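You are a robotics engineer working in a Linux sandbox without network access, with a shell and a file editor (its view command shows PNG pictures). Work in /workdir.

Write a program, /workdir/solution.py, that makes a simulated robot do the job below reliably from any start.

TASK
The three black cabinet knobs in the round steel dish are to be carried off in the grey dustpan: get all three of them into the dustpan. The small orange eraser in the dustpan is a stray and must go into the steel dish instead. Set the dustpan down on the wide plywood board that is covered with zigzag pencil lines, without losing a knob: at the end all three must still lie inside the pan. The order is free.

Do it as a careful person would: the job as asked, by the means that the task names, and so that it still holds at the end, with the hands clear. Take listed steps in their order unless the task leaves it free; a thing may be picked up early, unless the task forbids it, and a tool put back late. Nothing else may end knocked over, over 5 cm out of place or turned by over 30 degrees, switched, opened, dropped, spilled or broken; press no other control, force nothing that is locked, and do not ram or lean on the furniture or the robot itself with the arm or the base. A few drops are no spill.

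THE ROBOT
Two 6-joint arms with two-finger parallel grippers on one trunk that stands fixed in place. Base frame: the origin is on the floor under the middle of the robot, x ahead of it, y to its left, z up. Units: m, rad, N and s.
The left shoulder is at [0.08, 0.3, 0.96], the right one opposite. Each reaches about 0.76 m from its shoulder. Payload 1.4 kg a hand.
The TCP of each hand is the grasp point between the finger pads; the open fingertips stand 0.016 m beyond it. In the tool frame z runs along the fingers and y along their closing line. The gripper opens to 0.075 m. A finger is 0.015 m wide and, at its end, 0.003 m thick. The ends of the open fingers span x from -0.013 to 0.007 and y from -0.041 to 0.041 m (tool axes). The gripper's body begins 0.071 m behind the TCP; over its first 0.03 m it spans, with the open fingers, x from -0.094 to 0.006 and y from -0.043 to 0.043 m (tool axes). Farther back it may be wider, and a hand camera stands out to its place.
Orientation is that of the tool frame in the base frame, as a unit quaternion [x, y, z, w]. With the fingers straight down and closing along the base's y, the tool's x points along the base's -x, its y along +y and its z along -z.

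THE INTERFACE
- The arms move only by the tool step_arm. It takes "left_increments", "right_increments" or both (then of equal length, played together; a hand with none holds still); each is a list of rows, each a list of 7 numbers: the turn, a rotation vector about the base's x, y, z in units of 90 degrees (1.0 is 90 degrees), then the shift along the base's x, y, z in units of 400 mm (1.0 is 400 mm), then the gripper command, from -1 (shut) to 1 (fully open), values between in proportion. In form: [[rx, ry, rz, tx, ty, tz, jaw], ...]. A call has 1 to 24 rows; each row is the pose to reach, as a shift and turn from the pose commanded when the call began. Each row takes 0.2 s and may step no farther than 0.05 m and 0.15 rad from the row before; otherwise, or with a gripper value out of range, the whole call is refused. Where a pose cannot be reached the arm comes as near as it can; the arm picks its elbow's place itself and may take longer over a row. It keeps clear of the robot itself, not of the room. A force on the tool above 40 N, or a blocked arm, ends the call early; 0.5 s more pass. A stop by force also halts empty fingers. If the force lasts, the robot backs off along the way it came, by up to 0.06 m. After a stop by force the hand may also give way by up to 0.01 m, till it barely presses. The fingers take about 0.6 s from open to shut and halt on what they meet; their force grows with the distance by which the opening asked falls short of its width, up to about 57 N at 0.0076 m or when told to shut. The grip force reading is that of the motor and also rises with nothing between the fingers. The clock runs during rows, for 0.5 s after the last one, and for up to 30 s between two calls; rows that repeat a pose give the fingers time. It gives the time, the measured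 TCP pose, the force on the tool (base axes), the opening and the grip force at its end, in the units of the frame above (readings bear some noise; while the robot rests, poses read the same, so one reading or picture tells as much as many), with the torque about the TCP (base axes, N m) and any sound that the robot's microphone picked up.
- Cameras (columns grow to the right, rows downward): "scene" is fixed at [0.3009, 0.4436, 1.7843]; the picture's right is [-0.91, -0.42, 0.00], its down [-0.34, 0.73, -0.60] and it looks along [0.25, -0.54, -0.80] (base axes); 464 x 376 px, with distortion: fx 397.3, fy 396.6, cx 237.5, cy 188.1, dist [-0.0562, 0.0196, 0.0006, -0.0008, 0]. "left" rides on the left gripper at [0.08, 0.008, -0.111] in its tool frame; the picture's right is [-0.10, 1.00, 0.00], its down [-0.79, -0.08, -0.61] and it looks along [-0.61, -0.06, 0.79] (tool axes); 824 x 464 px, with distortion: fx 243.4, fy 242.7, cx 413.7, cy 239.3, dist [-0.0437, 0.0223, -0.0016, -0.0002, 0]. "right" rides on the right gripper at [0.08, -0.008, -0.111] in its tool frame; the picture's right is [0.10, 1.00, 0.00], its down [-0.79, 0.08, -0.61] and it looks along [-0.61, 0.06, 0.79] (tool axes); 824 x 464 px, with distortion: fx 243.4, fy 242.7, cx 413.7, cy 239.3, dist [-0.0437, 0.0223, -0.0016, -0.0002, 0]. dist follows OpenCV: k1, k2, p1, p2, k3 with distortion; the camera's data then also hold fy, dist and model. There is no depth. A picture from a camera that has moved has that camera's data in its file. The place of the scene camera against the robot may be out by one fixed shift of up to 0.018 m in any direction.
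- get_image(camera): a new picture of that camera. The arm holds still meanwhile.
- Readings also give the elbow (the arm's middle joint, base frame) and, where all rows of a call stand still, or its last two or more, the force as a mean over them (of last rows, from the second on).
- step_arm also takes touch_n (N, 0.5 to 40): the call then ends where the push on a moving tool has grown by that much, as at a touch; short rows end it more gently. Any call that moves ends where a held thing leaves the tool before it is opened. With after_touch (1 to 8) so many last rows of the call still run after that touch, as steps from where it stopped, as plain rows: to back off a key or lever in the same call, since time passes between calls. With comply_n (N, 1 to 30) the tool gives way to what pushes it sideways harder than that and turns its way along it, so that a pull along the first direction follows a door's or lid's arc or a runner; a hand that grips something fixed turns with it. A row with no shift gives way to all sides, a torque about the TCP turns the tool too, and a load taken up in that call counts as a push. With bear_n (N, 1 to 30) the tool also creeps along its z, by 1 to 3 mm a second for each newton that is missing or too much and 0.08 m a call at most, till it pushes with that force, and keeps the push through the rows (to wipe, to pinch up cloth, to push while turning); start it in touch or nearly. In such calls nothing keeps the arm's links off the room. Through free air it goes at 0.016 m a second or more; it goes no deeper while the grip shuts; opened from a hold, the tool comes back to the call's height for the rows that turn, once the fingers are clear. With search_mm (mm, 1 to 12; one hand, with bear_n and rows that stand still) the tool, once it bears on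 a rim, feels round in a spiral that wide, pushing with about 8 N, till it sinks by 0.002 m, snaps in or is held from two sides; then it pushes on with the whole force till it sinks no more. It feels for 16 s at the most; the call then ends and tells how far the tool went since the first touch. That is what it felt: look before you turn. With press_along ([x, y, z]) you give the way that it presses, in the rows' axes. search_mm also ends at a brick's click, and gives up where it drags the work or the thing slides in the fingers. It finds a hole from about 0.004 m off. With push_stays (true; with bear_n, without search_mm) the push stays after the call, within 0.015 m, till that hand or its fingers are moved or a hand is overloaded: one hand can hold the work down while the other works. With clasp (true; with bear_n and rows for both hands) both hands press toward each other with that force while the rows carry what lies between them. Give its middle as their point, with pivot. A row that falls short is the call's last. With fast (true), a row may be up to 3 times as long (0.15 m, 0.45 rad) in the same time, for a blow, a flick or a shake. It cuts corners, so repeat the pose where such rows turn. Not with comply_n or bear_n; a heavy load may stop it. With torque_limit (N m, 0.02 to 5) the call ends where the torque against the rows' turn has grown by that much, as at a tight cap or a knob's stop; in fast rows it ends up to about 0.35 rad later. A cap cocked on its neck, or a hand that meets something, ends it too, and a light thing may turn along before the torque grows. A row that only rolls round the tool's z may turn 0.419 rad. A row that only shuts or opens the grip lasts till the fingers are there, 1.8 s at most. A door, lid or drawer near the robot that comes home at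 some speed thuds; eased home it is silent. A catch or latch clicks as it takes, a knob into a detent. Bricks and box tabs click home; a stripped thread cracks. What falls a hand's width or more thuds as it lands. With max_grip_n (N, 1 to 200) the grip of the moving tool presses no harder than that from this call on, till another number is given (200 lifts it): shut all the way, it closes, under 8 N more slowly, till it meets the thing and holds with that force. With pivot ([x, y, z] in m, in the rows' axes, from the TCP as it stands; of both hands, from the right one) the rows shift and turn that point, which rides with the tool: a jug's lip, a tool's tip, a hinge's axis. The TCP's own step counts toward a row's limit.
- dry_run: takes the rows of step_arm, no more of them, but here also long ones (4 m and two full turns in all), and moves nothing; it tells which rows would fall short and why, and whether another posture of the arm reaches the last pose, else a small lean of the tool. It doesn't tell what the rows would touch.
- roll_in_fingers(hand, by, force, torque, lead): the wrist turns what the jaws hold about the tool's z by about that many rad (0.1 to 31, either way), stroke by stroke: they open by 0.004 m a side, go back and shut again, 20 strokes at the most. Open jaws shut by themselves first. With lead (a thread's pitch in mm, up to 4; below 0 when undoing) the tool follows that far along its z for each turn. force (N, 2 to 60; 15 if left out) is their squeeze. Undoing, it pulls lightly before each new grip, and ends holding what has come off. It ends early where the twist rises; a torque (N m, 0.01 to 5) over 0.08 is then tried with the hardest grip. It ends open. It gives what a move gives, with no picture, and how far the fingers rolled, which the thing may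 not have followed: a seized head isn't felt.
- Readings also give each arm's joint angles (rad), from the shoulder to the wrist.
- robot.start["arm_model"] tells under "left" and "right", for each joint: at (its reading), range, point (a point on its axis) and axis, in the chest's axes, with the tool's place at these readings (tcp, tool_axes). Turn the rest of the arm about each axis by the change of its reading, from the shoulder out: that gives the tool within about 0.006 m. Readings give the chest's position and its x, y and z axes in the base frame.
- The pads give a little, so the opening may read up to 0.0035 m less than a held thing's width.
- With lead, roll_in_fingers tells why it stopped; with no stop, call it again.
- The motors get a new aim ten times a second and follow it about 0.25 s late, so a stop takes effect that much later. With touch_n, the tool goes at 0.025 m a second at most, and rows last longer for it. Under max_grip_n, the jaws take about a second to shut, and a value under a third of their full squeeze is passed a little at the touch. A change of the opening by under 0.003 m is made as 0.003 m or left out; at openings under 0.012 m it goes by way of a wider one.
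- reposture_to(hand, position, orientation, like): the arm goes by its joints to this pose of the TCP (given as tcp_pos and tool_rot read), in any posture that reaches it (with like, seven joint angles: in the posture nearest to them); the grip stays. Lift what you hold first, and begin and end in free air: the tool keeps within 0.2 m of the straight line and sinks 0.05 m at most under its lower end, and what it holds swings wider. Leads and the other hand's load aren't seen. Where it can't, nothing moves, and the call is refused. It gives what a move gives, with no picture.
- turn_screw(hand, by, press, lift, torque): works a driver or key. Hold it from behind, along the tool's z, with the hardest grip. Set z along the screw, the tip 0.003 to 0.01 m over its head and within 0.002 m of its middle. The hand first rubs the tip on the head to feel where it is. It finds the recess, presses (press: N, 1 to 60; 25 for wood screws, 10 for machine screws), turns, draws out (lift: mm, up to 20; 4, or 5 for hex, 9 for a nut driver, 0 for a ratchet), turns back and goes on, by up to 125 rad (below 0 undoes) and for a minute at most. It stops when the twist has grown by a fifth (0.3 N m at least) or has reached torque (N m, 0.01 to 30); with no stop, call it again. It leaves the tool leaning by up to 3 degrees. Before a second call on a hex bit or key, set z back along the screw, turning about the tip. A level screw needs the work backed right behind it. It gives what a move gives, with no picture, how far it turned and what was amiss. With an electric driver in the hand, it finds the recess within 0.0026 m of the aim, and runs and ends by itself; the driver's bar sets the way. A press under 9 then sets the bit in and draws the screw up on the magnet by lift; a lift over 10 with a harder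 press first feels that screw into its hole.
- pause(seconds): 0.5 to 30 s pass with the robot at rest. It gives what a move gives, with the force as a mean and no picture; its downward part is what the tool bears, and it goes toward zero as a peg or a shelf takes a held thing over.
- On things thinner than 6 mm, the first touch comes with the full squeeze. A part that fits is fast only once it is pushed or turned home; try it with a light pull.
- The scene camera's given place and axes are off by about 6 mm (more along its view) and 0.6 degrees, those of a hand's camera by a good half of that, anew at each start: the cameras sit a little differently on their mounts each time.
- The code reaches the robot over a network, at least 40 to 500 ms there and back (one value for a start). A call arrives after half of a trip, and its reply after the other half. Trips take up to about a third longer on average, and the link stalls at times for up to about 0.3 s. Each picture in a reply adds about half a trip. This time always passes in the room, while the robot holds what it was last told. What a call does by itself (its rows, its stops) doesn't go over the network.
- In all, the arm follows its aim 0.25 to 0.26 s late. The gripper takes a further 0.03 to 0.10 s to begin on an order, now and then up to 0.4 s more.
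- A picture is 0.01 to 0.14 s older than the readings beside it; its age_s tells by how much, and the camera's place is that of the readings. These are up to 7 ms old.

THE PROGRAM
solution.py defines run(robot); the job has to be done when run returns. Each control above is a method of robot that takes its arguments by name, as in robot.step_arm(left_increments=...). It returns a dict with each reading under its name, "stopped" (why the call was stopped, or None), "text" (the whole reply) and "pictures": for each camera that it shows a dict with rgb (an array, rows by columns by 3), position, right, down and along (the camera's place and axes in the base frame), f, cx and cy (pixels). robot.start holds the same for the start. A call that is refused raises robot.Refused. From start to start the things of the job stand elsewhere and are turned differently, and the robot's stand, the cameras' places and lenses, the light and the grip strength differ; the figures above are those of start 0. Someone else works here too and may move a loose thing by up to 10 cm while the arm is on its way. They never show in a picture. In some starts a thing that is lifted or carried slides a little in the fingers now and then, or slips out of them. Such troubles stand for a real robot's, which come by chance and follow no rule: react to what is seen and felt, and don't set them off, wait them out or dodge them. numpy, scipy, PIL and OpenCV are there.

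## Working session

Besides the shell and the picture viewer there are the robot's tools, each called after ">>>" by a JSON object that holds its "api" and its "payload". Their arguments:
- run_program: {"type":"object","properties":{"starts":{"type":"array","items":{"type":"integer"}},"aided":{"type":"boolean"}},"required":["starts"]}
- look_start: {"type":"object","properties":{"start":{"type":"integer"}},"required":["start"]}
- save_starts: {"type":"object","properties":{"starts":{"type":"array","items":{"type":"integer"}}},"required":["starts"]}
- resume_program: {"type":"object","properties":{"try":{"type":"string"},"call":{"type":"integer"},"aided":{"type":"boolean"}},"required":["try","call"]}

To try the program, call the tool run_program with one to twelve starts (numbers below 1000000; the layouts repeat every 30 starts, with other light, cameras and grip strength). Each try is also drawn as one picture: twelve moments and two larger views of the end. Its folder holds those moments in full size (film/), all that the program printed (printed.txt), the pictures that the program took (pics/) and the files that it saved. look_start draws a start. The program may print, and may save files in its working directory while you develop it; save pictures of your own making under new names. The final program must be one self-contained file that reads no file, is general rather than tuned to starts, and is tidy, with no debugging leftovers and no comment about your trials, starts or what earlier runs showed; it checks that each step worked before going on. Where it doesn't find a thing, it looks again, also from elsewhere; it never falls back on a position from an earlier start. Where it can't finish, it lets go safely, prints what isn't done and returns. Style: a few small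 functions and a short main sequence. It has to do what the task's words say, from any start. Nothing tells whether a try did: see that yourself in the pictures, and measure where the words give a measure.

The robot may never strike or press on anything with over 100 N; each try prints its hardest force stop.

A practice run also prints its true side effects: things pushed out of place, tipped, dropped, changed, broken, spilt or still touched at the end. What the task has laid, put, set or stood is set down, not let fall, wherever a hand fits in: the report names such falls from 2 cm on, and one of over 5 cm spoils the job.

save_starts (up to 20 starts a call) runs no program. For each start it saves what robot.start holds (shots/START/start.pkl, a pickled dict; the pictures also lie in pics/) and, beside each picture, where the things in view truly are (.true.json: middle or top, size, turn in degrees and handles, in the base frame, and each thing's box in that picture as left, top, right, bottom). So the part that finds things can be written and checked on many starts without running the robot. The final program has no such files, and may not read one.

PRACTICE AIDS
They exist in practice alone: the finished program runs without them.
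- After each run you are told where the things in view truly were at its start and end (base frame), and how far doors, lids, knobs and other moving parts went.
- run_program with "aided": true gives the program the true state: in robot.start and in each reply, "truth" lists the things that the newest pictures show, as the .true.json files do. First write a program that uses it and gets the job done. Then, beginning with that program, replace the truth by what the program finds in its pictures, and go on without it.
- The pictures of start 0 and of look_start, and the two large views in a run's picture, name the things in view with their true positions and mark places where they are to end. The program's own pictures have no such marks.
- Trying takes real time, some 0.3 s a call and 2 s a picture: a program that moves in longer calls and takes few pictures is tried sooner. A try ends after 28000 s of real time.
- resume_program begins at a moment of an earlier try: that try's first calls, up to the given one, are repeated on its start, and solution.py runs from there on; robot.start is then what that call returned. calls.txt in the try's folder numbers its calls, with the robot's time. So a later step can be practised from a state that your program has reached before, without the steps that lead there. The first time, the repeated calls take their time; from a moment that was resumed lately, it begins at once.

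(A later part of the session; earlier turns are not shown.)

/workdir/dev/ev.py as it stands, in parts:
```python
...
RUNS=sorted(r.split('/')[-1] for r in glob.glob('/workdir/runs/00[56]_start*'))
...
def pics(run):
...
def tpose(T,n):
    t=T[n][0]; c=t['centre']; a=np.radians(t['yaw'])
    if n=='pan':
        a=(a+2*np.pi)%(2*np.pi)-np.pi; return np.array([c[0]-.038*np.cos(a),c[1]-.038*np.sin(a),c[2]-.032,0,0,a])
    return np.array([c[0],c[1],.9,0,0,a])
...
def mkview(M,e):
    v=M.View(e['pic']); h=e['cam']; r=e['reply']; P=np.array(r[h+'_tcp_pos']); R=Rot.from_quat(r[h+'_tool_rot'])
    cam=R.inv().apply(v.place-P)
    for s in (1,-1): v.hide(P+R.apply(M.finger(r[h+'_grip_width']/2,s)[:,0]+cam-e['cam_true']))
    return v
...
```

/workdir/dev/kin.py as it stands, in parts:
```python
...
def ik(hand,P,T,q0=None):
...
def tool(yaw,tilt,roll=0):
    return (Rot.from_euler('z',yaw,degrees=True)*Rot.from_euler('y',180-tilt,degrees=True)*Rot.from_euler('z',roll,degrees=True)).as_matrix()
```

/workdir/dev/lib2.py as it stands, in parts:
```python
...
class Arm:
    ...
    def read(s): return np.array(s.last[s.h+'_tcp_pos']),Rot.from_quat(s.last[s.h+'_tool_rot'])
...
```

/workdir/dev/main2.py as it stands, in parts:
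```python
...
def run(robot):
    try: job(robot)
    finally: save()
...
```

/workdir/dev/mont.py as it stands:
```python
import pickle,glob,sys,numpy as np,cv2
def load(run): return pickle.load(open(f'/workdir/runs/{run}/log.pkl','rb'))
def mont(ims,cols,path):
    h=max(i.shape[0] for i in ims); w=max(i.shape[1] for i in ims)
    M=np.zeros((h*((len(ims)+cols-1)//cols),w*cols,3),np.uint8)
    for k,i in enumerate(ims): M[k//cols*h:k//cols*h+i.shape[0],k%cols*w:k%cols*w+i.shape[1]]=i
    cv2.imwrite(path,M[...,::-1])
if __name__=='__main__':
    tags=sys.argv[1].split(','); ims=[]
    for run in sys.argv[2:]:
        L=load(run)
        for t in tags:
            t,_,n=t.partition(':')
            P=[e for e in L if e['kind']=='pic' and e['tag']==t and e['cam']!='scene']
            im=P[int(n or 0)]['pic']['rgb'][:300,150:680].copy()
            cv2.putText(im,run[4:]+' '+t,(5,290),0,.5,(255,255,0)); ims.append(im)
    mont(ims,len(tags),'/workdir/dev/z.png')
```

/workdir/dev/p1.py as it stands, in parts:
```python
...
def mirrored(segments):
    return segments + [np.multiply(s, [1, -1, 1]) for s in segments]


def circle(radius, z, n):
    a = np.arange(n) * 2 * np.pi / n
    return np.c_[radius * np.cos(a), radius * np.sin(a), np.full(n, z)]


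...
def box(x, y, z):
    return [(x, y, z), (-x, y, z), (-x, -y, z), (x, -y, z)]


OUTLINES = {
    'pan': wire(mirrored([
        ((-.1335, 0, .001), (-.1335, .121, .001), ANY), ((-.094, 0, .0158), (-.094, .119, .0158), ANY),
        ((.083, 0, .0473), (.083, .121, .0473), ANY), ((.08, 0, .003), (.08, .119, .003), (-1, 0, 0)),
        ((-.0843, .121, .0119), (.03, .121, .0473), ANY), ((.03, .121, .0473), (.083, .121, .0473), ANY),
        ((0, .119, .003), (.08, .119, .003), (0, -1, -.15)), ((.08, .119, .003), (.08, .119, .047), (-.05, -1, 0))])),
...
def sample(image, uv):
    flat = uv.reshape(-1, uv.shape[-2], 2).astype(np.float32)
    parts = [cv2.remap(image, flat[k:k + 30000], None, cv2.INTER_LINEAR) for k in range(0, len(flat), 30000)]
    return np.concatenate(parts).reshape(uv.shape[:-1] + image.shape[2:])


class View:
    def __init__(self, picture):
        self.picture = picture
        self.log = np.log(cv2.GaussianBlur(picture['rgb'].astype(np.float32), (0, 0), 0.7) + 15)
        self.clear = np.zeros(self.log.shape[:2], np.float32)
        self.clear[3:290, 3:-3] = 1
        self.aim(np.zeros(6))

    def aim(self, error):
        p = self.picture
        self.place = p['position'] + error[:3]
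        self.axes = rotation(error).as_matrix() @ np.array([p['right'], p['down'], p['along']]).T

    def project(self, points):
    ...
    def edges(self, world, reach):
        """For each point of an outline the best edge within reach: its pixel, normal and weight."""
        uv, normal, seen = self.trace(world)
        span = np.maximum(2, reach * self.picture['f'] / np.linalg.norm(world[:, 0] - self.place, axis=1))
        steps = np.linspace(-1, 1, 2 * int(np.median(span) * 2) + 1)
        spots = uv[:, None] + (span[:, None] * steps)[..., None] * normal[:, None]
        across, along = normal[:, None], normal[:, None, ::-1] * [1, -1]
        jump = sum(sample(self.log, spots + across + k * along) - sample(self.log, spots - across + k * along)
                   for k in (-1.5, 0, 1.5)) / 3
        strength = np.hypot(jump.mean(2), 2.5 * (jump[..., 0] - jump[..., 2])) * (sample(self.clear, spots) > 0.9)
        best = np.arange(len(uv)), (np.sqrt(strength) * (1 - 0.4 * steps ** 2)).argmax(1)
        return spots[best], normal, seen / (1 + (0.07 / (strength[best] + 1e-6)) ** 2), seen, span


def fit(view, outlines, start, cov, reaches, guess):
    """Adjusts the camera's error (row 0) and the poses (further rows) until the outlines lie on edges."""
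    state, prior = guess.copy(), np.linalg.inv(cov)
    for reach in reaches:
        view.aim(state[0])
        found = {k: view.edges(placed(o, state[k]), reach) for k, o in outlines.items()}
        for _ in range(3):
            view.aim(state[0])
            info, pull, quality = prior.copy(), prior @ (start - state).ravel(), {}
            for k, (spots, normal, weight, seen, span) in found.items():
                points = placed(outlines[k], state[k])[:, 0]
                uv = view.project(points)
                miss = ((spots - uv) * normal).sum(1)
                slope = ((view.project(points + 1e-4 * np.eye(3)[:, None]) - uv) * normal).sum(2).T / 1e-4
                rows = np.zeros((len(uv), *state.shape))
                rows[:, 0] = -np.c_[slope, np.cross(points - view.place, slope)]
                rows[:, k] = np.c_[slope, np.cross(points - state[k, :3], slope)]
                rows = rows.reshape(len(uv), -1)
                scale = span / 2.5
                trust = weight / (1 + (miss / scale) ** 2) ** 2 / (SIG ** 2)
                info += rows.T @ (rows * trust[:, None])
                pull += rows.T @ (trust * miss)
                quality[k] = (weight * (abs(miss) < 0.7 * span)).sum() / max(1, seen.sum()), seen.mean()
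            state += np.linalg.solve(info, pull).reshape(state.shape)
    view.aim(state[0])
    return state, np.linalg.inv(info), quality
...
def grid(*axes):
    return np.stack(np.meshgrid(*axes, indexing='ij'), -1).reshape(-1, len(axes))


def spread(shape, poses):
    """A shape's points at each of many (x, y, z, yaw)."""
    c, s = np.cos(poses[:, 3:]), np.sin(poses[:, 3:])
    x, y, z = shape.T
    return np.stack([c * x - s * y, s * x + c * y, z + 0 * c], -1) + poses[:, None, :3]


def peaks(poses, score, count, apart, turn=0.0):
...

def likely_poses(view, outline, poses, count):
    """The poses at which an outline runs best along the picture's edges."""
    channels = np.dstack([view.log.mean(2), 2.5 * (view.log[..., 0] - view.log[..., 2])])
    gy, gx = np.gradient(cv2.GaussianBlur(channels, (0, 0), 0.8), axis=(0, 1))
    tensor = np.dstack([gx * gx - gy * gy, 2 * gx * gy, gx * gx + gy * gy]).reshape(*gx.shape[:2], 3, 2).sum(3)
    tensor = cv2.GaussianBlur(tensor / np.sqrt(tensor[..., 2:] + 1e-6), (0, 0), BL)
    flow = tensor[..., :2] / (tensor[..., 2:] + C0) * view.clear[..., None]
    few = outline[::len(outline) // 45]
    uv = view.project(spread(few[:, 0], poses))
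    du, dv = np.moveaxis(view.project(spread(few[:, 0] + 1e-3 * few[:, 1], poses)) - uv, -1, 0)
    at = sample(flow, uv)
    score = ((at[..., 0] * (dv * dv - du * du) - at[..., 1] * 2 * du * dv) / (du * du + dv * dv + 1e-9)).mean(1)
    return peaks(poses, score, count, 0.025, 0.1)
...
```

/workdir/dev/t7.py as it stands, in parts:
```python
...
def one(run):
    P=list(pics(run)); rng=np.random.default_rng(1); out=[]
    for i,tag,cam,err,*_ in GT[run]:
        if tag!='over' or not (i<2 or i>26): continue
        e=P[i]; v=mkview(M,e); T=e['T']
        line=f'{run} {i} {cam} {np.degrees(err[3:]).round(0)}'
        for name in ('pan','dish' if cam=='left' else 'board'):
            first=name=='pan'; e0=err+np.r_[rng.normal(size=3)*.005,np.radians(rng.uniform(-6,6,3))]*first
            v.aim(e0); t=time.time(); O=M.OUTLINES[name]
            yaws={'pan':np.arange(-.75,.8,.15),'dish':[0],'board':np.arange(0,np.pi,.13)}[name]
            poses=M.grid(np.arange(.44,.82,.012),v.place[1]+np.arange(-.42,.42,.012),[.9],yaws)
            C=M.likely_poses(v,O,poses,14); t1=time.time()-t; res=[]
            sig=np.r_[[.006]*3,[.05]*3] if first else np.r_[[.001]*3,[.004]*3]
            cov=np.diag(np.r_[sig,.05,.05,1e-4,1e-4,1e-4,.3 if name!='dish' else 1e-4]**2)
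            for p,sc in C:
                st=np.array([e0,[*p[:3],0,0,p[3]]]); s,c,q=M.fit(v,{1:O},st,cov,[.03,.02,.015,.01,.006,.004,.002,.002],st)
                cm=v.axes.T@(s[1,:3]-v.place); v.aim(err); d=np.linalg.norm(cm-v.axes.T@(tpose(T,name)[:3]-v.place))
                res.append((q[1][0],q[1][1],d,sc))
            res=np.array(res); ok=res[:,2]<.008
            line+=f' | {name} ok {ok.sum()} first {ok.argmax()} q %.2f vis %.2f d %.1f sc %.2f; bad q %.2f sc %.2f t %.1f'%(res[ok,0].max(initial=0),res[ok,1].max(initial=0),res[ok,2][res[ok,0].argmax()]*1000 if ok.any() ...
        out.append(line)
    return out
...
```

View /workdir/dev/z.png

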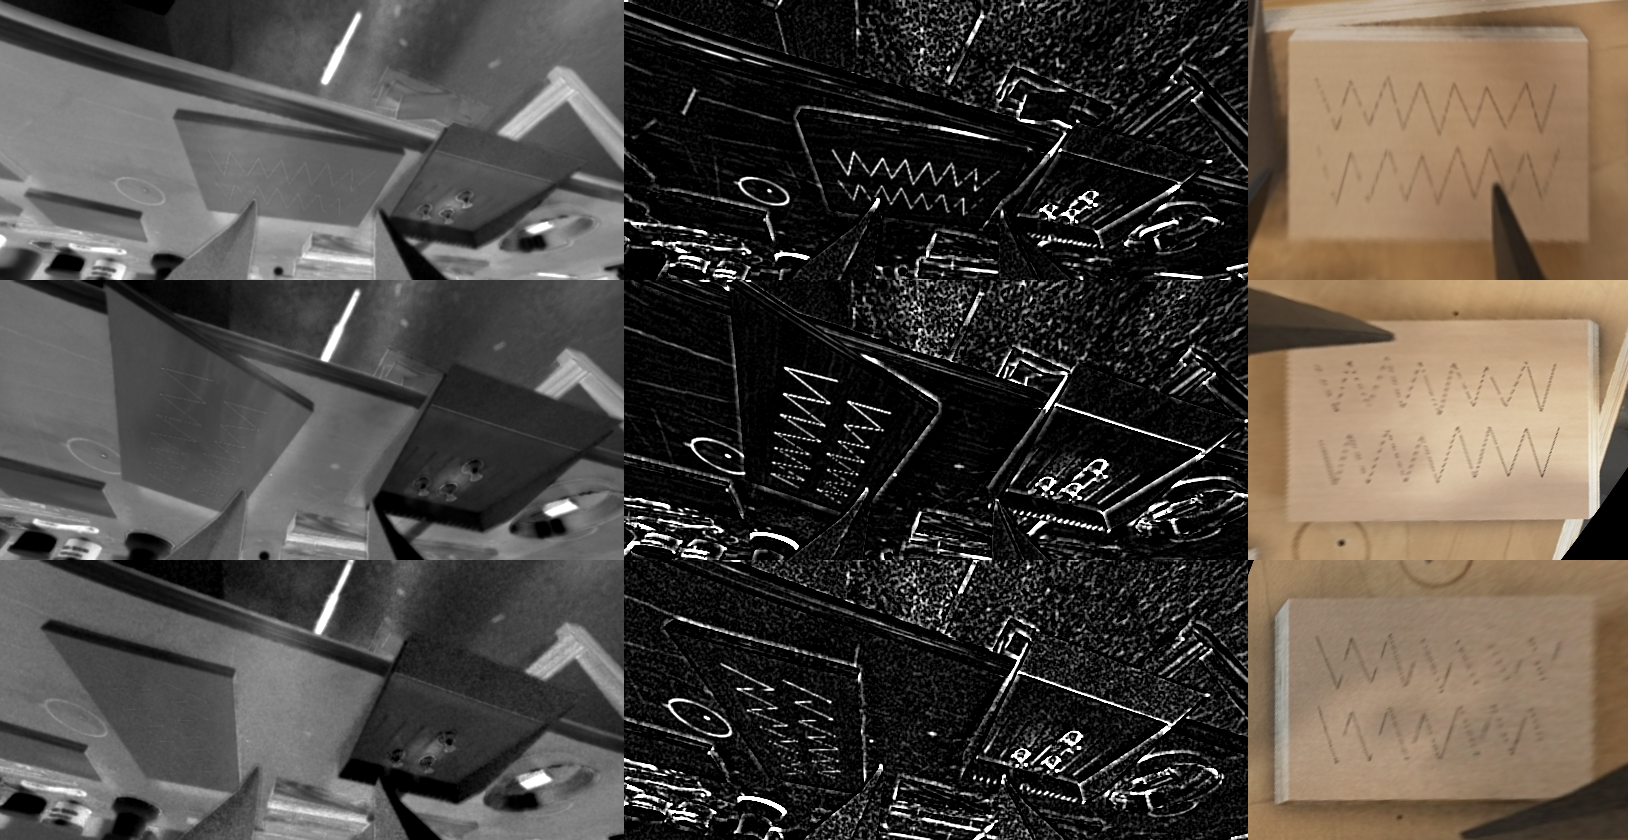

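```bash
cd /workdir/dev && python3 - <<'E'
s=open('p1.py').read()
s=s[:s.index('def likely_poses')]
s=s.replace("""        self.aim(np.zeros(6))
""","""        red, green, blue = np.moveaxis(self.log, 2, 0)
        grey = self.log.mean(2)
        lines = np.minimum(cv2.morphologyEx(grey, cv2.MORPH_BLACKHAT, np.ones((5, 5))), 0.15)
        self.maps = {'dark': -grey, 'pale': cv2.GaussianBlur(blue - red, (0, 0), 1.2),
                     'lined': cv2.GaussianBlur(lines, (0, 0), 2), 'orange': np.minimum(red - green, green - blue)}
        self.aim(np.zeros(6))
""")
s+='''
def along(corners, n):
    """n points on each side of a chain of corners."""
    return np.concatenate([np.linspace(a, b, n + 2)[1:-1] for a, b in zip(corners, corners[1:])])


def rim(x, y, z, n):
    return along(box(x, y, z) + box(x, y, z)[:1], n)


def wall(y, x):
    return along([(-.07, y, .016), (.03, y, .047), (x, y, .047), (x, 0, .047), (x, -y, .047), (.03, -y, .047), (-.07, -y, .016)], 3)


# A cue is (map, points, other points, step): the map is higher by about that step at the first points.
CUES = {
    'pan': [('pale', wall(.105, .065), wall(.138, .11), .3),
            ('dark', along([(-.112, -.12, .008), (-.112, .12, .008)], 8), along([(-.07, -.12, .003), (-.07, .12, .003)], 8), .3)],
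    'dish': [('lined', circle(.072, .041, 24), circle(.092, .041, 24), .04)],
    'board': [('pale', rim(.138, .088, .018, 7), rim(.162, .112, .018, 7), .08),
              ('lined', grid(np.linspace(-.11, .11, 9), [-.035, .035], [.018]), grid(np.linspace(-.11, .11, 9), [-.082, .082], [.018]), .015)],
}


def likeness(view, cues, poses):
    """How well each of many (x, y, z, yaw) agrees with the cues, up to 1."""
    total = 0
    for name, these, those, step in cues:
        image = np.where(view.clear > 0, view.maps[name], np.nan)
        high, low = (sample(image, view.project(spread(points, poses))) for points in (these, those))
        total += np.nan_to_num(np.clip((high - low) / step, -0.5, 1)).mean(1)
    return total / len(cues)
'''
s=s.replace("cv2.remap(image, flat[k:k + 30000], None, cv2.INTER_LINEAR)","cv2.remap(image, flat[k:k + 30000], None, cv2.INTER_LINEAR, borderMode=cv2.BORDER_REPLICATE)")
open('p1.py','w').write(s)
s=open('t7.py').read()
s=s.replace("C=M.likely_poses(v,O,poses,14)","C=M.peaks(poses,M.likeness(v,M.CUES[name],poses),8,.025,.1)")
s=s.replace("res.append((q[1][0],q[1][1],d,sc))","v.aim(s[0]); sc=M.likeness(v,M.CUES[name],s[1:,[0,1,2,5]])[0]; res.append((q[1][0],q[1][1],d,sc))")
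s=s.replace("bad q %.2f sc %.2f t %.1f'","bad q %.2f sc %.2f sum %.2f t %.1f'").replace("res[~ok,3].max(initial=0),t1)","res[~ok,3].max(initial=0),(res[:,0]+res[:,3])[res[:,2]>.02].max(initial=0),t1)")
open('t7.py','w').write(s)
E
export OMP_NUM_THREADS=1 OPENBLAS_NUM_THREADS=1; timeout 550 python3 t7.py | cut -c5-
```

```text
start0 0 left [-1.  0.  2.] | pan ok 3 first 0 q 0.93 vis 0.92 d 0.9 sc 0.90; bad q 0.87 sc 0.91 sum 1.33 t 0.1 | dish ok 0 first 0 q 0.00 vis 0.00 d -1.0 sc 0.00; bad q 0.62 sc 0.30 sum 0.88 t 0.0
start0 1 right [ 0. -4.  1.] | pan ok 5 first 1 q 0.94 vis 0.92 d 3.3 sc 0.95; bad q 0.70 sc 0.94 sum 0.99 t 0.1 | board ok 2 first 0 q 0.91 vis 0.75 d 0.6 sc 0.80; bad q 0.71 sc 0.57 sum 1.24 t 0.4
start0 29 left [-1.  0.  2.] | pan ok 3 first 0 q 0.94 vis 0.88 d 0.7 sc 0.86; bad q 0.85 sc 0.82 sum 1.31 t 0.1 | dish ok 0 first 0 q 0.00 vis 0.00 d -1.0 sc 0.00; bad q 0.93 sc 0.37 sum 1.06 t 0.0
start0 30 right [ 0. -4.  1.] | pan ok 0 first 0 q 0.00 vis 0.00 d -1.0 sc 0.00; bad q 0.62 sc 0.69 sum 1.31 t 0.1 | board ok 2 first 0 q 0.92 vis 0.75 d 0.8 sc 0.79; bad q 0.71 sc 0.62 sum 1.28 t 0.3
start15 0 left [-1.  4.  2.] | pan ok 1 first 0 q 0.95 vis 0.89 d 3.2 sc 0.85; bad q 0.70 sc 0.70 sum 1.40 t 0.1 | dish ok 0 first 0 q 0.00 vis 0.00 d -1.0 sc 0.00; bad q 0.68 sc 0.32 sum 0.93 t 0.0
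start15 1 right [-3.  1.  2.] | pan ok 3 first 0 q 0.95 vis 0.88 d 1.6 sc 0.92; bad q 0.85 sc 0.88 sum 1.37 t 0.1 | board ok 2 first 3 q 0.81 vis 0.61 d 1.0 sc 0.51; bad q 0.73 sc 0.69 sum 1.12 t 0.3
start15 29 left [-1.  4.  2.] | pan ok 2 first 0 q 0.95 vis 0.89 d 3.0 sc 0.90; bad q 0.64 sc 0.75 sum 1.36 t 0.1 | dish ok 0 first 0 q 0.00 vis 0.00 d -1.0 sc 0.00; bad q 0.66 sc 0.41 sum 0.98 t 0.0
start15 30 right [-3.  1.  2.] | pan ok 0 first 0 q 0.00 vis 0.00 d -1.0 sc 0.00; bad q 0.74 sc 0.77 sum 1.50 t 0.1 | board ok 2 first 2 q 0.81 vis 0.66 d 2.2 sc 0.65; bad q 0.72 sc 0.80 sum 1.22 t 0.3
start3 0 left [ 0. -0. -1.] | pan ok 2 first 0 q 0.94 vis 0.87 d 1.0 sc 0.88; bad q 0.57 sc 0.71 sum 1.28 t 0.1 | dish ok 1 first 1 q 0.94 vis 0.96 d 4.6 sc 0.20; bad q 0.74 sc 0.22 sum 0.96 t 0.0
start3 1 right [-2. -0.  2.] | pan ok 4 first 0 q 0.95 vis 0.79 d 0.9 sc 0.77; bad q 0.68 sc 0.72 sum 1.40 t 0.1 | board ok 1 first 0 q 0.85 vis 0.63 d 0.3 sc 0.70; bad q 0.69 sc 0.47 sum 1.14 t 0.4
start3 29 left [-0. -0. -1.] | pan ok 3 first 0 q 0.94 vis 0.83 d 0.4 sc 0.90; bad q 0.85 sc 0.80 sum 1.18 t 0.1 | dish ok 1 first 4 q 0.92 vis 0.90 d 3.8 sc 0.11; bad q 0.80 sc 0.24 sum 0.99 t 0.0
start3 30 right [-2. -0.  2.] | pan ok 0 first 0 q 0.00 vis 0.00 d -1.0 sc 0.00; bad q 0.52 sc 0.78 sum 1.29 t 0.1 | board ok 2 first 0 q 0.86 vis 0.65 d 0.2 sc 0.71; bad q 0.71 sc 0.58 sum 1.24 t 0.3
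start1 0 left [ 1.  4. -2.] | pan ok 2 first 0 q 0.93 vis 0.88 d 0.7 sc 0.85; bad q 0.76 sc 0.78 sum 1.54 t 0.1 | dish ok 0 first 0 q 0.00 vis 0.00 d -1.0 sc 0.00; bad q 0.62 sc 0.31 sum 0.91 t 0.0
start1 1 right [ 1.  1. -2.] | pan ok 3 first 0 q 0.93 vis 0.92 d 1.3 sc 0.94; bad q 0.83 sc 0.89 sum 1.30 t 0.1 | board ok 2 first 0 q 0.86 vis 0.72 d 1.6 sc 0.73; bad q 0.60 sc 0.54 sum 1.12 t 0.4
start1 31 left [ 1.  5. -2.] | pan ok 2 first 0 q 0.93 vis 0.88 d 1.4 sc 0.87; bad q 0.84 sc 0.84 sum 1.31 t 0.1 | dish ok 1 first 3 q 0.93 vis 1.00 d 3.8 sc 0.09; bad q 0.65 sc 0.34 sum 0.98 t 0.0
start1 32 right [ 1.  1. -2.] | pan ok 0 first 0 q 0.00 vis 0.00 d -1.0 sc 0.00; bad q 0.82 sc 0.94 sum 1.33 t 0.1 | board ok 2 first 0 q 0.86 vis 0.71 d 1.5 sc 0.75; bad q 0.63 sc 0.64 sum 1.20 t 0.3
start10 0 left [-1. -1. -1.] | pan ok 2 first 0 q 0.92 vis 0.92 d 1.9 sc 0.94; bad q 0.63 sc 0.76 sum 1.33 t 0.1 | dish ok 1 first 5 q 0.91 vis 1.00 d 1.5 sc 0.09; bad q 0.62 sc 0.30 sum 0.88 t 0.0
start10 1 right [-1. -2. -0.] | pan ok 6 first 0 q 0.92 vis 0.92 d 1.4 sc 0.94; bad q 0.64 sc 0.68 sum 1.33 t 0.1 | board ok 1 first 0 q 0.84 vis 0.57 d 0.8 sc 0.61; bad q 0.66 sc 0.53 sum 1.12 t 0.3
start10 29 left [-1. -1. -1.] | pan ok 1 first 0 q 0.87 vis 0.88 d 4.6 sc 0.85; bad q 0.85 sc 0.81 sum 1.31 t 0.1 | dish ok 1 first 1 q 0.91 vis 1.00 d 1.7 sc 0.03; bad q 0.61 sc 0.31 sum 0.89 t 0.0
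start10 30 right [-1. -2. -0.] | pan ok 0 first 0 q 0.00 vis 0.00 d -1.0 sc 0.00; bad q 0.73 sc 0.86 sum 1.59 t 0.1 | board ok 1 first 1 q 0.84 vis 0.56 d 0.6 sc 0.61; bad q 0.69 sc 0.63 sum 1.26 t 0.3
start14 0 left [-3.  1.  4.] | pan ok 2 first 0 q 0.92 vis 0.92 d 0.7 sc 0.95; bad q 0.65 sc 0.79 sum 1.44 t 0.1 | dish ok 1 first 0 q 0.91 vis 1.00 d 0.8 sc 0.19; bad q 0.64 sc 0.29 sum 0.87 t 0.0
start14 1 right [ 1. -3.  1.] | pan ok 6 first 1 q 0.94 vis 0.92 d 1.8 sc 0.95; bad q 0.67 sc 0.94 sum 1.19 t 0.1 | board ok 1 first 1 q 0.90 vis 0.55 d 0.5 sc 0.75; bad q 0.72 sc 0.68 sum 1.30 t 0.4
start14 30 left [-3.  1.  4.] | pan ok 4 first 0 q 0.92 vis 0.88 d 0.8 sc 0.92; bad q 0.66 sc 0.73 sum 1.38 t 0.1 | dish ok 1 first 4 q 0.86 vis 1.00 d 1.1 sc 0.22; bad q 0.63 sc 0.31 sum 0.89 t 0.0
start14 31 right [ 1. -4.  1.] | pan ok 0 first 0 q 0.00 vis 0.00 d -1.0 sc 0.00; bad q 0.70 sc 0.80 sum 1.42 t 0.1 | board ok 1 first 0 q 0.91 vis 0.54 d 0.5 sc 0.73; bad q 0.71 sc 0.60 sum 1.31 t 0.3
start21 0 left [-0. -3. -0.] | pan ok 2 first 0 q 0.95 vis 0.89 d 1.6 sc 0.92; bad q 0.72 sc 0.76 sum 1.29 t 0.1 | dish ok 1 first 5 q 0.96 vis 1.00 d 4.3 sc 0.18; bad q 0.79 sc 0.30 sum 1.07 t 0.0
start21 1 right [ 2. -1. -2.] | pan ok 3 first 0 q 0.94 vis 0.88 d 1.0 sc 0.83; bad q 0.84 sc 0.81 sum 1.62 t 0.1 | board ok 3 first 0 q 0.93 vis 0.63 d 0.5 sc 0.78; bad q 0.69 sc 0.55 sum 1.23 t 0.3
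start21 29 left [ 0. -3. -0.] | pan ok 1 first 1 q 0.93 vis 0.82 d 0.7 sc 0.75; bad q 0.81 sc 0.72 sum 1.44 t 0.1 | dish ok 0 first 0 q 0.00 vis 0.00 d -1.0 sc 0.00; bad q 0.94 sc 0.32 sum 1.08 t 0.0
start21 30 right [ 2. -1. -2.] | pan ok 0 first 0 q 0.00 vis 0.00 d -1.0 sc 0.00; bad q 0.71 sc 0.75 sum 1.28 t 0.1 | board ok 3 first 0 q 0.93 vis 0.63 d 0.9 sc 0.75; bad q 0.70 sc 0.58 sum 1.22 t 0.3
start22 0 left [-1. -2.  1.] | pan ok 3 first 0 q 0.94 vis 0.92 d 0.4 sc 0.95; bad q 0.87 sc 0.96 sum 1.31 t 0.1 | dish ok 0 first 0 q 0.00 vis 0.00 d -1.0 sc 0.00; bad q 0.69 sc 0.32 sum 0.87 t 0.0
start22 1 right [-1.  1.  1.] | pan ok 4 first 0 q 0.94 vis 0.89 d 2.6 sc 0.86; bad q 0.74 sc 0.64 sum 1.30 t 0.1 | board ok 1 first 0 q 0.92 vis 0.58 d 0.6 sc 0.73; bad q 0.68 sc 0.68 sum 1.18 t 0.3
start22 29 left [-1. -2.  1.] | pan ok 2 first 0 q 0.94 vis 0.89 d 0.8 sc 0.91; bad q 0.85 sc 0.82 sum 1.21 t 0.1 | dish ok 1 first 2 q 0.90 vis 1.00 d 0.3 sc 0.20; bad q 0.62 sc 0.37 sum 1.00 t 0.0
start22 30 right [-1.  1.  1.] | pan ok 0 first 0 q 0.00 vis 0.00 d -1.0 sc 0.00; bad q 0.69 sc 0.76 sum 1.42 t 0.1 | board ok 1 first 0 q 0.92 vis 0.54 d 0.6 sc 0.66; bad q 0.71 sc 0.64 sum 1.18 t 0.3
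start5 0 left [1. 1. 1.] | pan ok 3 first 0 q 0.94 vis 0.88 d 0.6 sc 0.85; bad q 0.69 sc 0.76 sum 1.17 t 0.1 | dish ok 1 first 0 q 0.94 vis 0.96 d 4.2 sc 0.15; bad q 0.85 sc 0.34 sum 0.98 t 0.0
start5 1 right [1. 1. 1.] | pan ok 3 first 0 q 0.94 vis 0.85 d 1.7 sc 0.76; bad q 0.86 sc 0.75 sum 1.16 t 0.1 | board ok 1 first 7 q 0.93 vis 0.62 d 0.6 sc 0.63; bad q 0.69 sc 0.68 sum 1.27 t 0.3
start5 29 left [1. 1. 1.] | pan ok 3 first 0 q 0.94 vis 0.84 d 0.8 sc 0.83; bad q 0.83 sc 0.77 sum 1.50 t 0.1 | dish ok 1 first 3 q 0.92 vis 0.92 d 4.5 sc 0.08; bad q 0.81 sc 0.28 sum 0.84 t 0.0
start5 30 right [1. 1. 1.] | pan ok 0 first 0 q 0.00 vis 0.00 d -1.0 sc 0.00; bad q 0.68 sc 0.72 sum 1.16 t 0.1 | board ok 1 first 3 q 0.84 vis 0.62 d 2.7 sc 0.63; bad q 0.65 sc 0.62 sum 1.16 t 0.3
start7 0 left [-1.  0. -0.] | pan ok 3 first 0 q 0.93 vis 0.90 d 0.8 sc 0.93; bad q 0.64 sc 0.76 sum 1.40 t 0.1 | dish ok 0 first 0 q 0.00 vis 0.00 d -1.0 sc 0.00; bad q 0.95 sc 0.30 sum 1.11 t 0.0
start7 1 right [-2.  5.  1.] | pan ok 3 first 0 q 0.94 vis 0.86 d 2.6 sc 0.83; bad q 0.68 sc 0.85 sum 1.37 t 0.1 | board ok 2 first 5 q 0.92 vis 0.52 d 0.3 sc 0.64; bad q 0.67 sc 0.62 sum 1.21 t 0.3
start7 29 left [-1.  0. -0.] | pan ok 2 first 0 q 0.93 vis 0.88 d 0.9 sc 0.91; bad q 0.82 sc 0.89 sum 1.25 t 0.1 | dish ok 1 first 1 q 0.90 vis 1.00 d 0.7 sc 0.31; bad q 0.96 sc 0.35 sum 1.08 t 0.0
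start7 30 right [-2.  5.  1.] | pan ok 0 first 0 q 0.00 vis 0.00 d -1.0 sc 0.00; bad q 0.69 sc 0.74 sum 1.34 t 0.1 | board ok 1 first 6 q 0.92 vis 0.52 d 0.3 sc 0.66; bad q 0.68 sc 0.62 sum 1.27 t 0.3
start8 0 left [ 0.  2. -2.] | pan ok 3 first 0 q 0.94 vis 0.88 d 0.7 sc 0.86; bad q 0.77 sc 0.76 sum 1.46 t 0.1 | dish ok 0 first 0 q 0.00 vis 0.00 d -1.0 sc 0.00; bad q 0.84 sc 0.26 sum 1.00 t 0.0
start8 1 right [-1. -3. -1.] | pan ok 3 first 1 q 0.94 vis 0.92 d 2.9 sc 0.93; bad q 0.76 sc 0.93 sum 1.39 t 0.1 | board ok 2 first 0 q 0.93 vis 0.65 d 0.8 sc 0.74; bad q 0.65 sc 0.74 sum 1.36 t 0.3
start8 31 left [ 0.  2. -2.] | pan ok 4 first 0 q 0.94 vis 0.88 d 1.2 sc 0.90; bad q 0.70 sc 0.60 sum 1.26 t 0.1 | dish ok 0 first 0 q 0.00 vis 0.00 d -1.0 sc 0.00; bad q 0.88 sc 0.25 sum 1.08 t 0.0
start8 32 right [-1. -3. -1.] | pan ok 0 first 0 q 0.00 vis 0.00 d -1.0 sc 0.00; bad q 0.69 sc 0.62 sum 1.10 t 0.1 | board ok 2 first 0 q 0.93 vis 0.65 d 0.7 sc 0.75; bad q 0.71 sc 0.72 sum 1.33 t 0.3
```

```bash
cd /workdir/dev && python3 - <<'E'
s=open('p1.py').read()
s=s.replace("""    'dish': [('lined', circle(.072, .041, 24), circle(.092, .041, 24), .04)],""","""    'dish': [('pale', arc(.069, .028), arc(.095, .041), .2), ('pale', arc(.069, .028), arc(.05, .014), .2),
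             ('lined', circle(.072, .041, 24), circle(.09, .041, 24), .04)],""")
s=s.replace("def rim(","def arc(radius, z):\n    return circle(radius, z, 36)[np.arange(-7, 8)]\n\n\ndef rim(")
old=s[s.index("        across, along = normal"):s.index("def fit(")]
new='''        across, ahead = normal[:, None], normal[:, None, ::-1] * [1, -1]
        sharp, rough = (self.contrast(spots, a, b) for a, b in ((across, ahead), (ahead, across)))
        weight = np.maximum(sharp - rough, 0) / (sharp + 0.05 ** 2) * (sample(self.clear, spots) > 0.9)
        best = np.arange(len(uv)), (sharp ** 0.15 * weight * (1 - 0.4 * steps ** 2)).argmax(1)
        return spots[best], normal, seen * weight[best], seen, span

    def contrast(self, spots, across, ahead):
        jump = sum(sample(self.log, spots + across + k * ahead) - sample(self.log, spots - across + k * ahead)
                   for k in (-1.5, 0, 1.5)) / 3
        return jump.mean(2) ** 2 + (2.5 * (jump[..., 0] - jump[..., 2])) ** 2


'''
s=s.replace(old,new)
open('p1.py','w').write(s)
E
cat > t7.py <<'E'
from ev import *
import p1 as M, time, zlib
from multiprocessing import Pool
cv2.setNumThreads(1)
GT=pickle.load(open('gt.pkl','rb'))
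def one(run):
    P=list(pics(run)); rng=np.random.default_rng(zlib.crc32(run.encode())); out=[]
    for i,tag,cam,err,*_ in GT[run]:
        if tag!='over' or not (i<2 or i>26): continue
        e=P[i]; v=mkview(M,e); T=e['T']
        for name in ('pan','dish' if cam=='left' else 'board'):
            first=name=='pan'; e0=err+np.r_[rng.normal(size=3)*.005,np.radians(rng.uniform(-6,6,3))]*first
            t=time.time(); O=M.OUTLINES[name]
            yaws={'pan':np.arange(-.75,.8,.15),'dish':[0],'board':np.arange(0,np.pi,.13)}[name]
            poses=M.grid(np.arange(.42,.84,.012),v.place[1]+np.arange(-.42,.42,.012),[.9],yaws); C=[]
            for tl in (M.grid([0],[0],[0],[-.07,0,.07],[-.07,0,.07],[0]) if first else [np.zeros(6)]):
                v.aim(e0+tl); C+=[(p,sc,tl) for p,sc in M.peaks(poses,M.likeness(v,M.CUES[name],poses),2 if first else 10,.025,.1)]
            C.sort(key=lambda c:-c[1]); res=[]
            sig=np.r_[[.006]*3,[.05]*3] if first else np.r_[[.001]*3,[.004]*3]
            cov=np.diag(np.r_[sig,.05,.05,1e-4,1e-4,1e-4,.3 if name!='dish' else 1e-4]**2)
            for p,sc,tl in C:
                st=np.array([e0,[*p[:3],0,0,p[3]]]); s,c,q=M.fit(v,{1:O},st,cov,[.02,.015,.01,.006,.004,.002,.002],st+[tl,0*tl])
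                sc=M.likeness(v,M.CUES[name],s[1:,[0,1,2,5]])[0]
                cm=v.axes.T@(s[1,:3]-v.place); v.aim(err); d=np.linalg.norm(cm-v.axes.T@(tpose(T,name)[:3]-v.place))
                res.append((q[1][0],q[1][1],d,sc))
            res=np.array(res); ok=res[:,2]<.008; b=(res[:,0]+.5*res[:,3]).argmax(); far=res[:,2]>.02
            out.append((name,ok.sum(),ok.argmax(),*res[b],res[far,0].max(initial=0),res[far,3].max(initial=0),(res[:,0]+.5*res[:,3])[far].max(initial=0),time.time()-t,run,i))
    return out
if __name__=='__main__':
    with Pool(2) as p: R=sum(p.map(one,RUNS),[])
    for name in M.OUTLINES:
        A=np.array([r[1:-2] for r in R if r[0]==name],float)
        print(name,len(A),'cols: nok first q vis d sc badq badsc badsum t'); print(' min',A.min(0).round(3)); print(' med',np.median(A,0).round(3)); print(' max',A.max(0).round(3))
        for r in R:
            if r[0]==name and (r[5]>.006 or r[3]+.5*r[6]<r[9]+.15): print('   ',np.round(r[1:-2],3),r[-2:])
E
export OMP_NUM_THREADS=1 OPENBLAS_NUM_THREADS=1; timeout 550 python3 t7.py
```

```text
pan 44 cols: nok first q vis d sc badq badsc badsum t
 min [1.    0.    0.881 0.791 0.    0.749 0.407 0.575 0.762 0.936]
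 med [8.000e+00 0.000e+00 9.150e-01 8.830e-01 1.000e-03 8.980e-01 6.550e-01
 7.710e-01 1.030e+00 1.057e+00]
 max [1.200e+01 0.000e+00 9.290e-01 9.180e-01 4.000e-03 9.490e-01 8.030e-01
 9.600e-01 1.164e+00 1.389e+00]
    [1.000e+00 0.000e+00 8.920e-01 8.420e-01 1.000e-03 7.780e-01 7.820e-01
 7.640e-01 1.154e+00 9.860e-01] ('005_start3', 30)
dish 22 cols: nok first q vis d sc badq badsc badsum t
 min [1.    0.    0.86  0.896 0.001 0.405 0.432 0.323 0.605 0.114]
 med [2.    0.    0.902 1.    0.003 0.55  0.507 0.446 0.684 0.121]
 max [3.    1.    0.935 1.    0.005 0.654 0.582 0.478 0.772 0.148]
board 22 cols: nok first q vis d sc badq badsc badsum t
 min [0.    0.    0.572 0.518 0.    0.606 0.563 0.474 0.819 0.524]
 med [1.    0.    0.916 0.625 0.001 0.683 0.61  0.598 0.895 0.621]
 max [3.    4.    0.957 0.75  0.014 0.798 0.713 0.695 1.018 0.741]
    [0.    0.    0.572 0.625 0.014 0.665 0.601 0.525 0.824 0.62 ] ('005_start15', 1)
    [0.    0.    0.79  0.518 0.008 0.711 0.713 0.634 1.018 0.601] ('006_start14', 31)
    [0.    0.    0.608 0.625 0.011 0.648 0.567 0.528 0.831 0.735] ('006_start5', 30)
```

```bash
cd /workdir/dev && python3 - <<'E'
s=open('p1.py').read()
s=s.replace("rim(.162, .112, .018, 7)","rim(.17, .12, .009, 7)")
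s=s.replace("""[.018]), .015)],
}""","""[.018]), .015)],
    'knob': [('dark', *np.array(mirrored([
        ((-.012, .003, .006), (-.0185, .005, .001)), ((-.009, .009, .006), (-.0135, .0135, .002)),
        ((-.004, .012, .006), (-.006, .018, .004)), ((0, .0125, .006), (0, .019, .006)),
        ((0, .005, .025), (0, .012, .025)), ((.005, .002, .025), (.012, .004, .027))])).swapaxes(0, 1), .9)],
    'eraser': [('orange', rim(.016, .008, .007, 4), rim(.029, .018, .006, 4), .35)],
}""")
s+='''

def spot(view, name, centre, reach, step, ground):
    """The likeliest (x, y, z, yaw) of a small thing within reach of a place, with their scores."""
    steps = np.arange(-reach, reach + step / 2, step)
    poses = grid(centre[0] + steps, centre[1] + steps, [0], np.arange(-1.55, 1.55, 0.1) if name == 'eraser' else [0])
    poses[:, 2] = ground(poses)
    if name == 'knob':
        poses[:, 3] = np.arctan2(poses[:, 1] - view.place[1], poses[:, 0] - view.place[0])
    score = likeness(view, CUES[name], poses)
    found = []
    for pose, top in peaks(poses, score, 5, 0.024):
        near = (score > top - 0.08) & (abs(poses - pose) < [0.012, 0.012, 1, 0.6]).all(1)
        found.append((np.average(poses[near], 0, score[near] - top + 0.08), top))
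    return found
'''
open('p1.py','w').write(s)
E
cat > t9.py <<'E'
from ev import *
import p1 as M, time, zlib
from multiprocessing import Pool
cv2.setNumThreads(1); np.set_printoptions(suppress=True,linewidth=170)
GT=pickle.load(open('gt.pkl','rb'))
def one(run):
    P=list(pics(run)); out=[]
    for i,tag,cam,err,*_ in GT[run]:
        e=P[i]; v=mkview(M,e); T=e['T']; v.aim(err); d=tpose(T,'dish'); pn=tpose(T,'pan')
        def ground(p): return np.where(np.hypot(*(p[:,:2]-d[:2]).T)<.07,.914,np.where((abs(p[:,:2]-pn[:2])<[.09,.12]).all(1),.9035,.9))
        K=np.array([t['centre'] for t in T['knob']]); E=T['eraser'][0]; ey=np.radians(E['yaw']); ec=np.array(E['centre'][:2])-.0075*np.array([np.cos(ey),np.sin(ey)])
        if tag=='over':
            t=time.time(); c=(d+pn)/2 if cam=='left' else pn; F=M.spot(v,'knob',c,.24,.003,ground)
            D=[min(np.hypot(*(K[:,:2]-f[0][:2]).T)) for f in F]; sc=np.array([f[1] for f in F]); good=np.array(D)<.01
            out.append(('Kover'+cam,good[:3].sum(),sc[good].min(initial=1),sc[~good].max(initial=0),max([x for x in D if x<.01],default=0)*1000,time.time()-t,run,i))
            t=time.time(); F=M.spot(v,'eraser',c,.24,.008,ground); G=M.spot(v,'eraser',F[0][0],.012,.002,ground)[0]
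            if cam=='left': out.append(('Eover',G[1],F[1][1],*((G[0][:2]-ec)*1000),np.degrees(G[0][3]-ey),time.time()-t,run,i))
        elif tag.startswith('knob'):
            tip=np.array(e['reply']['left_tcp_pos']); k=K[np.hypot(*(K[:,:2]-tip[:2]-[.025*(tag=='knob_hover'),0]).T).argmin()]
            G=M.spot(v,'knob',k,.014,.001,ground)[0]; out.append((tag,G[1],*((G[0][:2]-k[:2])*1000),run,i))
        elif tag.startswith('eraser'):
            G=M.spot(v,'eraser',ec,.014,.002,ground)[0]; out.append((tag,G[1],*((G[0][:2]-ec)*1000),np.degrees(G[0][3]-ey),run,i))
    return out
if __name__=='__main__':
    with Pool(2) as p: R=sum(p.map(one,RUNS),[])
    for name in sorted({r[0] for r in R}):
        A=np.array([r[1:-2] for r in R if r[0]==name],float)
        print(name,len(A)); print(' min',A.min(0).round(2)); print(' med',np.median(A,0).round(2)); print(' max',A.max(0).round(2))
        for r in R:
            if r[0]==name and name.startswith('Kover') and (r[1]<3 or r[2]<r[3]+.1): print('   ',np.round(r[1:-2],2),r[-2:])
E
export OMP_NUM_THREADS=1 OPENBLAS_NUM_THREADS=1; timeout 550 python3 t9.py
```

```text
Eover 55
 min [  0.96   0.23  -0.01  -2.31 -11.92   0.26]
 med [ 1.    0.28  1.05 -1.45 -2.53  0.3 ]
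 max [1.   0.42 5.08 1.22 2.96 0.52]
Koverleft 55
 min [3.   0.59 0.32 0.93 0.04]
 med [3.   0.97 0.39 3.2  0.04]
 max [3.   0.99 0.46 5.15 0.06]
Koverright 22
 min [0.   0.63 0.39 0.   0.03]
 med [2.5  0.9  0.48 3.66 0.04]
 max [3.   1.   0.83 9.97 0.05]
    [1.   0.84 0.67 8.92 0.04] ('005_start0', 1)
    [2.   0.67 0.46 9.73 0.04] ('005_start15', 1)
    [2.   0.66 0.44 7.19 0.04] ('005_start3', 1)
    [2.   0.69 0.47 9.67 0.05] ('006_start1', 1)
    [2.   0.67 0.58 9.22 0.05] ('006_start10', 1)
    [1.   0.87 0.67 7.42 0.04] ('006_start14', 1)
    [1.   0.78 0.62 7.99 0.04] ('006_start21', 1)
    [1.   0.82 0.64 9.73 0.04] ('006_start22', 1)
    [2.   0.63 0.49 9.97 0.05] ('006_start5', 1)
    [0.   1.   0.83 0.   0.04] ('006_start7', 1)
    [1.   0.87 0.67 8.18 0.04] ('006_start8', 1)
eraser_hover 11
 min [ 1.    2.14 -1.98 -1.28]
 med [ 1.    3.24 -1.32 -0.03]
 max [ 1.    4.83 -0.09  0.63]
eraser_near 11
 min [ 0.97  3.66 -2.   -1.47]
 med [ 1.    4.56 -1.1  -0.05]
 max [ 1.    7.83 -0.25  5.25]
knob_hover 37
 min [ 0.88 -5.72 -1.36]
 med [ 1.   -3.8  -0.67]
 max [1.   9.99 3.37]
knob_near 34
 min [ 0.75 -6.05 -1.43]
 med [ 0.98 -3.78  1.04]
 max [ 1.   -1.67  4.27]
```

```bash
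cd /workdir
python3 - <<'E'
import json,glob,numpy as np,sys
sys.path.insert(0,'dev')
from kin import *
S_=set()
for n in range(30):
    T={}
    for f in glob.glob(f'shots/{n}/pics/*.true.json'):
        d=json.load(open(f)); d=d if isinstance(d,list) else d.get('things',d)
        for t in d:
            if 'centre' in t: T[t['name']]=t
    p=T['dustpan']['centre']; b=T.get('penciled shelf panel')
    print(n,'pan',round(p[0]-.038,3),p[1],'board',b and (b['centre'][:2],b['yaw']),end=' | ' if n%2==0 else '\n')
for x in (.56,.57,.58,.585,.59,.595,.6):
    T=tool(0,25); P=np.array([x,.3,.95]); q,r=ik('left',P,T)
    W=P-T@[.0438,0,.1664]; z=T[:,2]; print(x,round(np.linalg.norm([W[0]-.08-.074*z[0],W[2]-.96-.074*z[2]]),4),q[3].round(2),round(r,4))
E
```

```text
0 pan 0.56 0.03 board ([0.598, -0.389], -70.0) | 1 pan 0.56 -0.02 board ([0.583, -0.418], 95.0)
2 pan 0.56 0.03 board ([0.579, -0.333], 88.0) | 3 pan 0.61 0.08 board ([0.634, -0.272], 91.0)
4 pan 0.56 0.03 board ([0.609, -0.281], -88.0) | 5 pan 0.61 0.08 board ([0.643, -0.218], -85.0)
6 pan 0.56 0.08 board ([0.605, -0.318], -76.0) | 7 pan 0.56 0.03 board ([0.624, -0.357], 162.0)
8 pan 0.56 0.08 board ([0.58, -0.324], -78.0) | 9 pan 0.56 0.03 board ([0.587, -0.326], 90.0)
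10 pan 0.56 -0.02 board ([0.572, -0.438], 85.0) | 11 pan 0.56 -0.02 board ([0.584, -0.379], 74.0)
12 pan 0.56 0.03 board ([0.58, -0.299], -86.0) | 13 pan 0.56 0.03 board ([0.61, -0.276], -87.0)
14 pan 0.56 0.03 board ([0.631, -0.326], -8.0) | 15 pan 0.56 -0.02 board ([0.684, -0.413], 2.0)
16 pan 0.56 -0.02 board ([0.569, -0.368], 97.0) | 17 pan 0.56 0.03 board ([0.627, -0.342], -88.0)
18 pan 0.56 0.03 board ([0.612, -0.352], 80.0) | 19 pan 0.56 0.08 board ([0.575, -0.259], -82.0)
20 pan 0.56 0.03 board ([0.591, -0.326], 74.0) | 21 pan 0.61 0.08 board ([0.669, -0.257], -94.0)
22 pan 0.56 0.03 board ([0.635, -0.395], -19.0) | 23 pan 0.56 0.03 board ([0.657, -0.358], -13.0)
24 pan 0.61 0.08 board ([0.634, -0.328], 75.0) | 25 pan 0.56 -0.02 board ([0.567, -0.372], -89.0)
26 pan 0.56 0.03 board ([0.57, -0.277], 80.0) | 27 pan 0.56 0.03 board ([0.634, -0.341], 15.0)
28 pan 0.56 0.03 board ([0.654, -0.349], 168.0) | 29 pan 0.56 -0.02 board ([0.637, -0.309], -89.0)
0.56 0.4755 1.04 0.0
0.57 0.4843 0.95 0.0
0.58 0.4931 0.84 0.0
0.585 0.4976 0.78 0.0
0.59 0.502 0.71 0.0
0.595 0.5065 0.63 0.0
0.6 0.511 0.52 0.0
```

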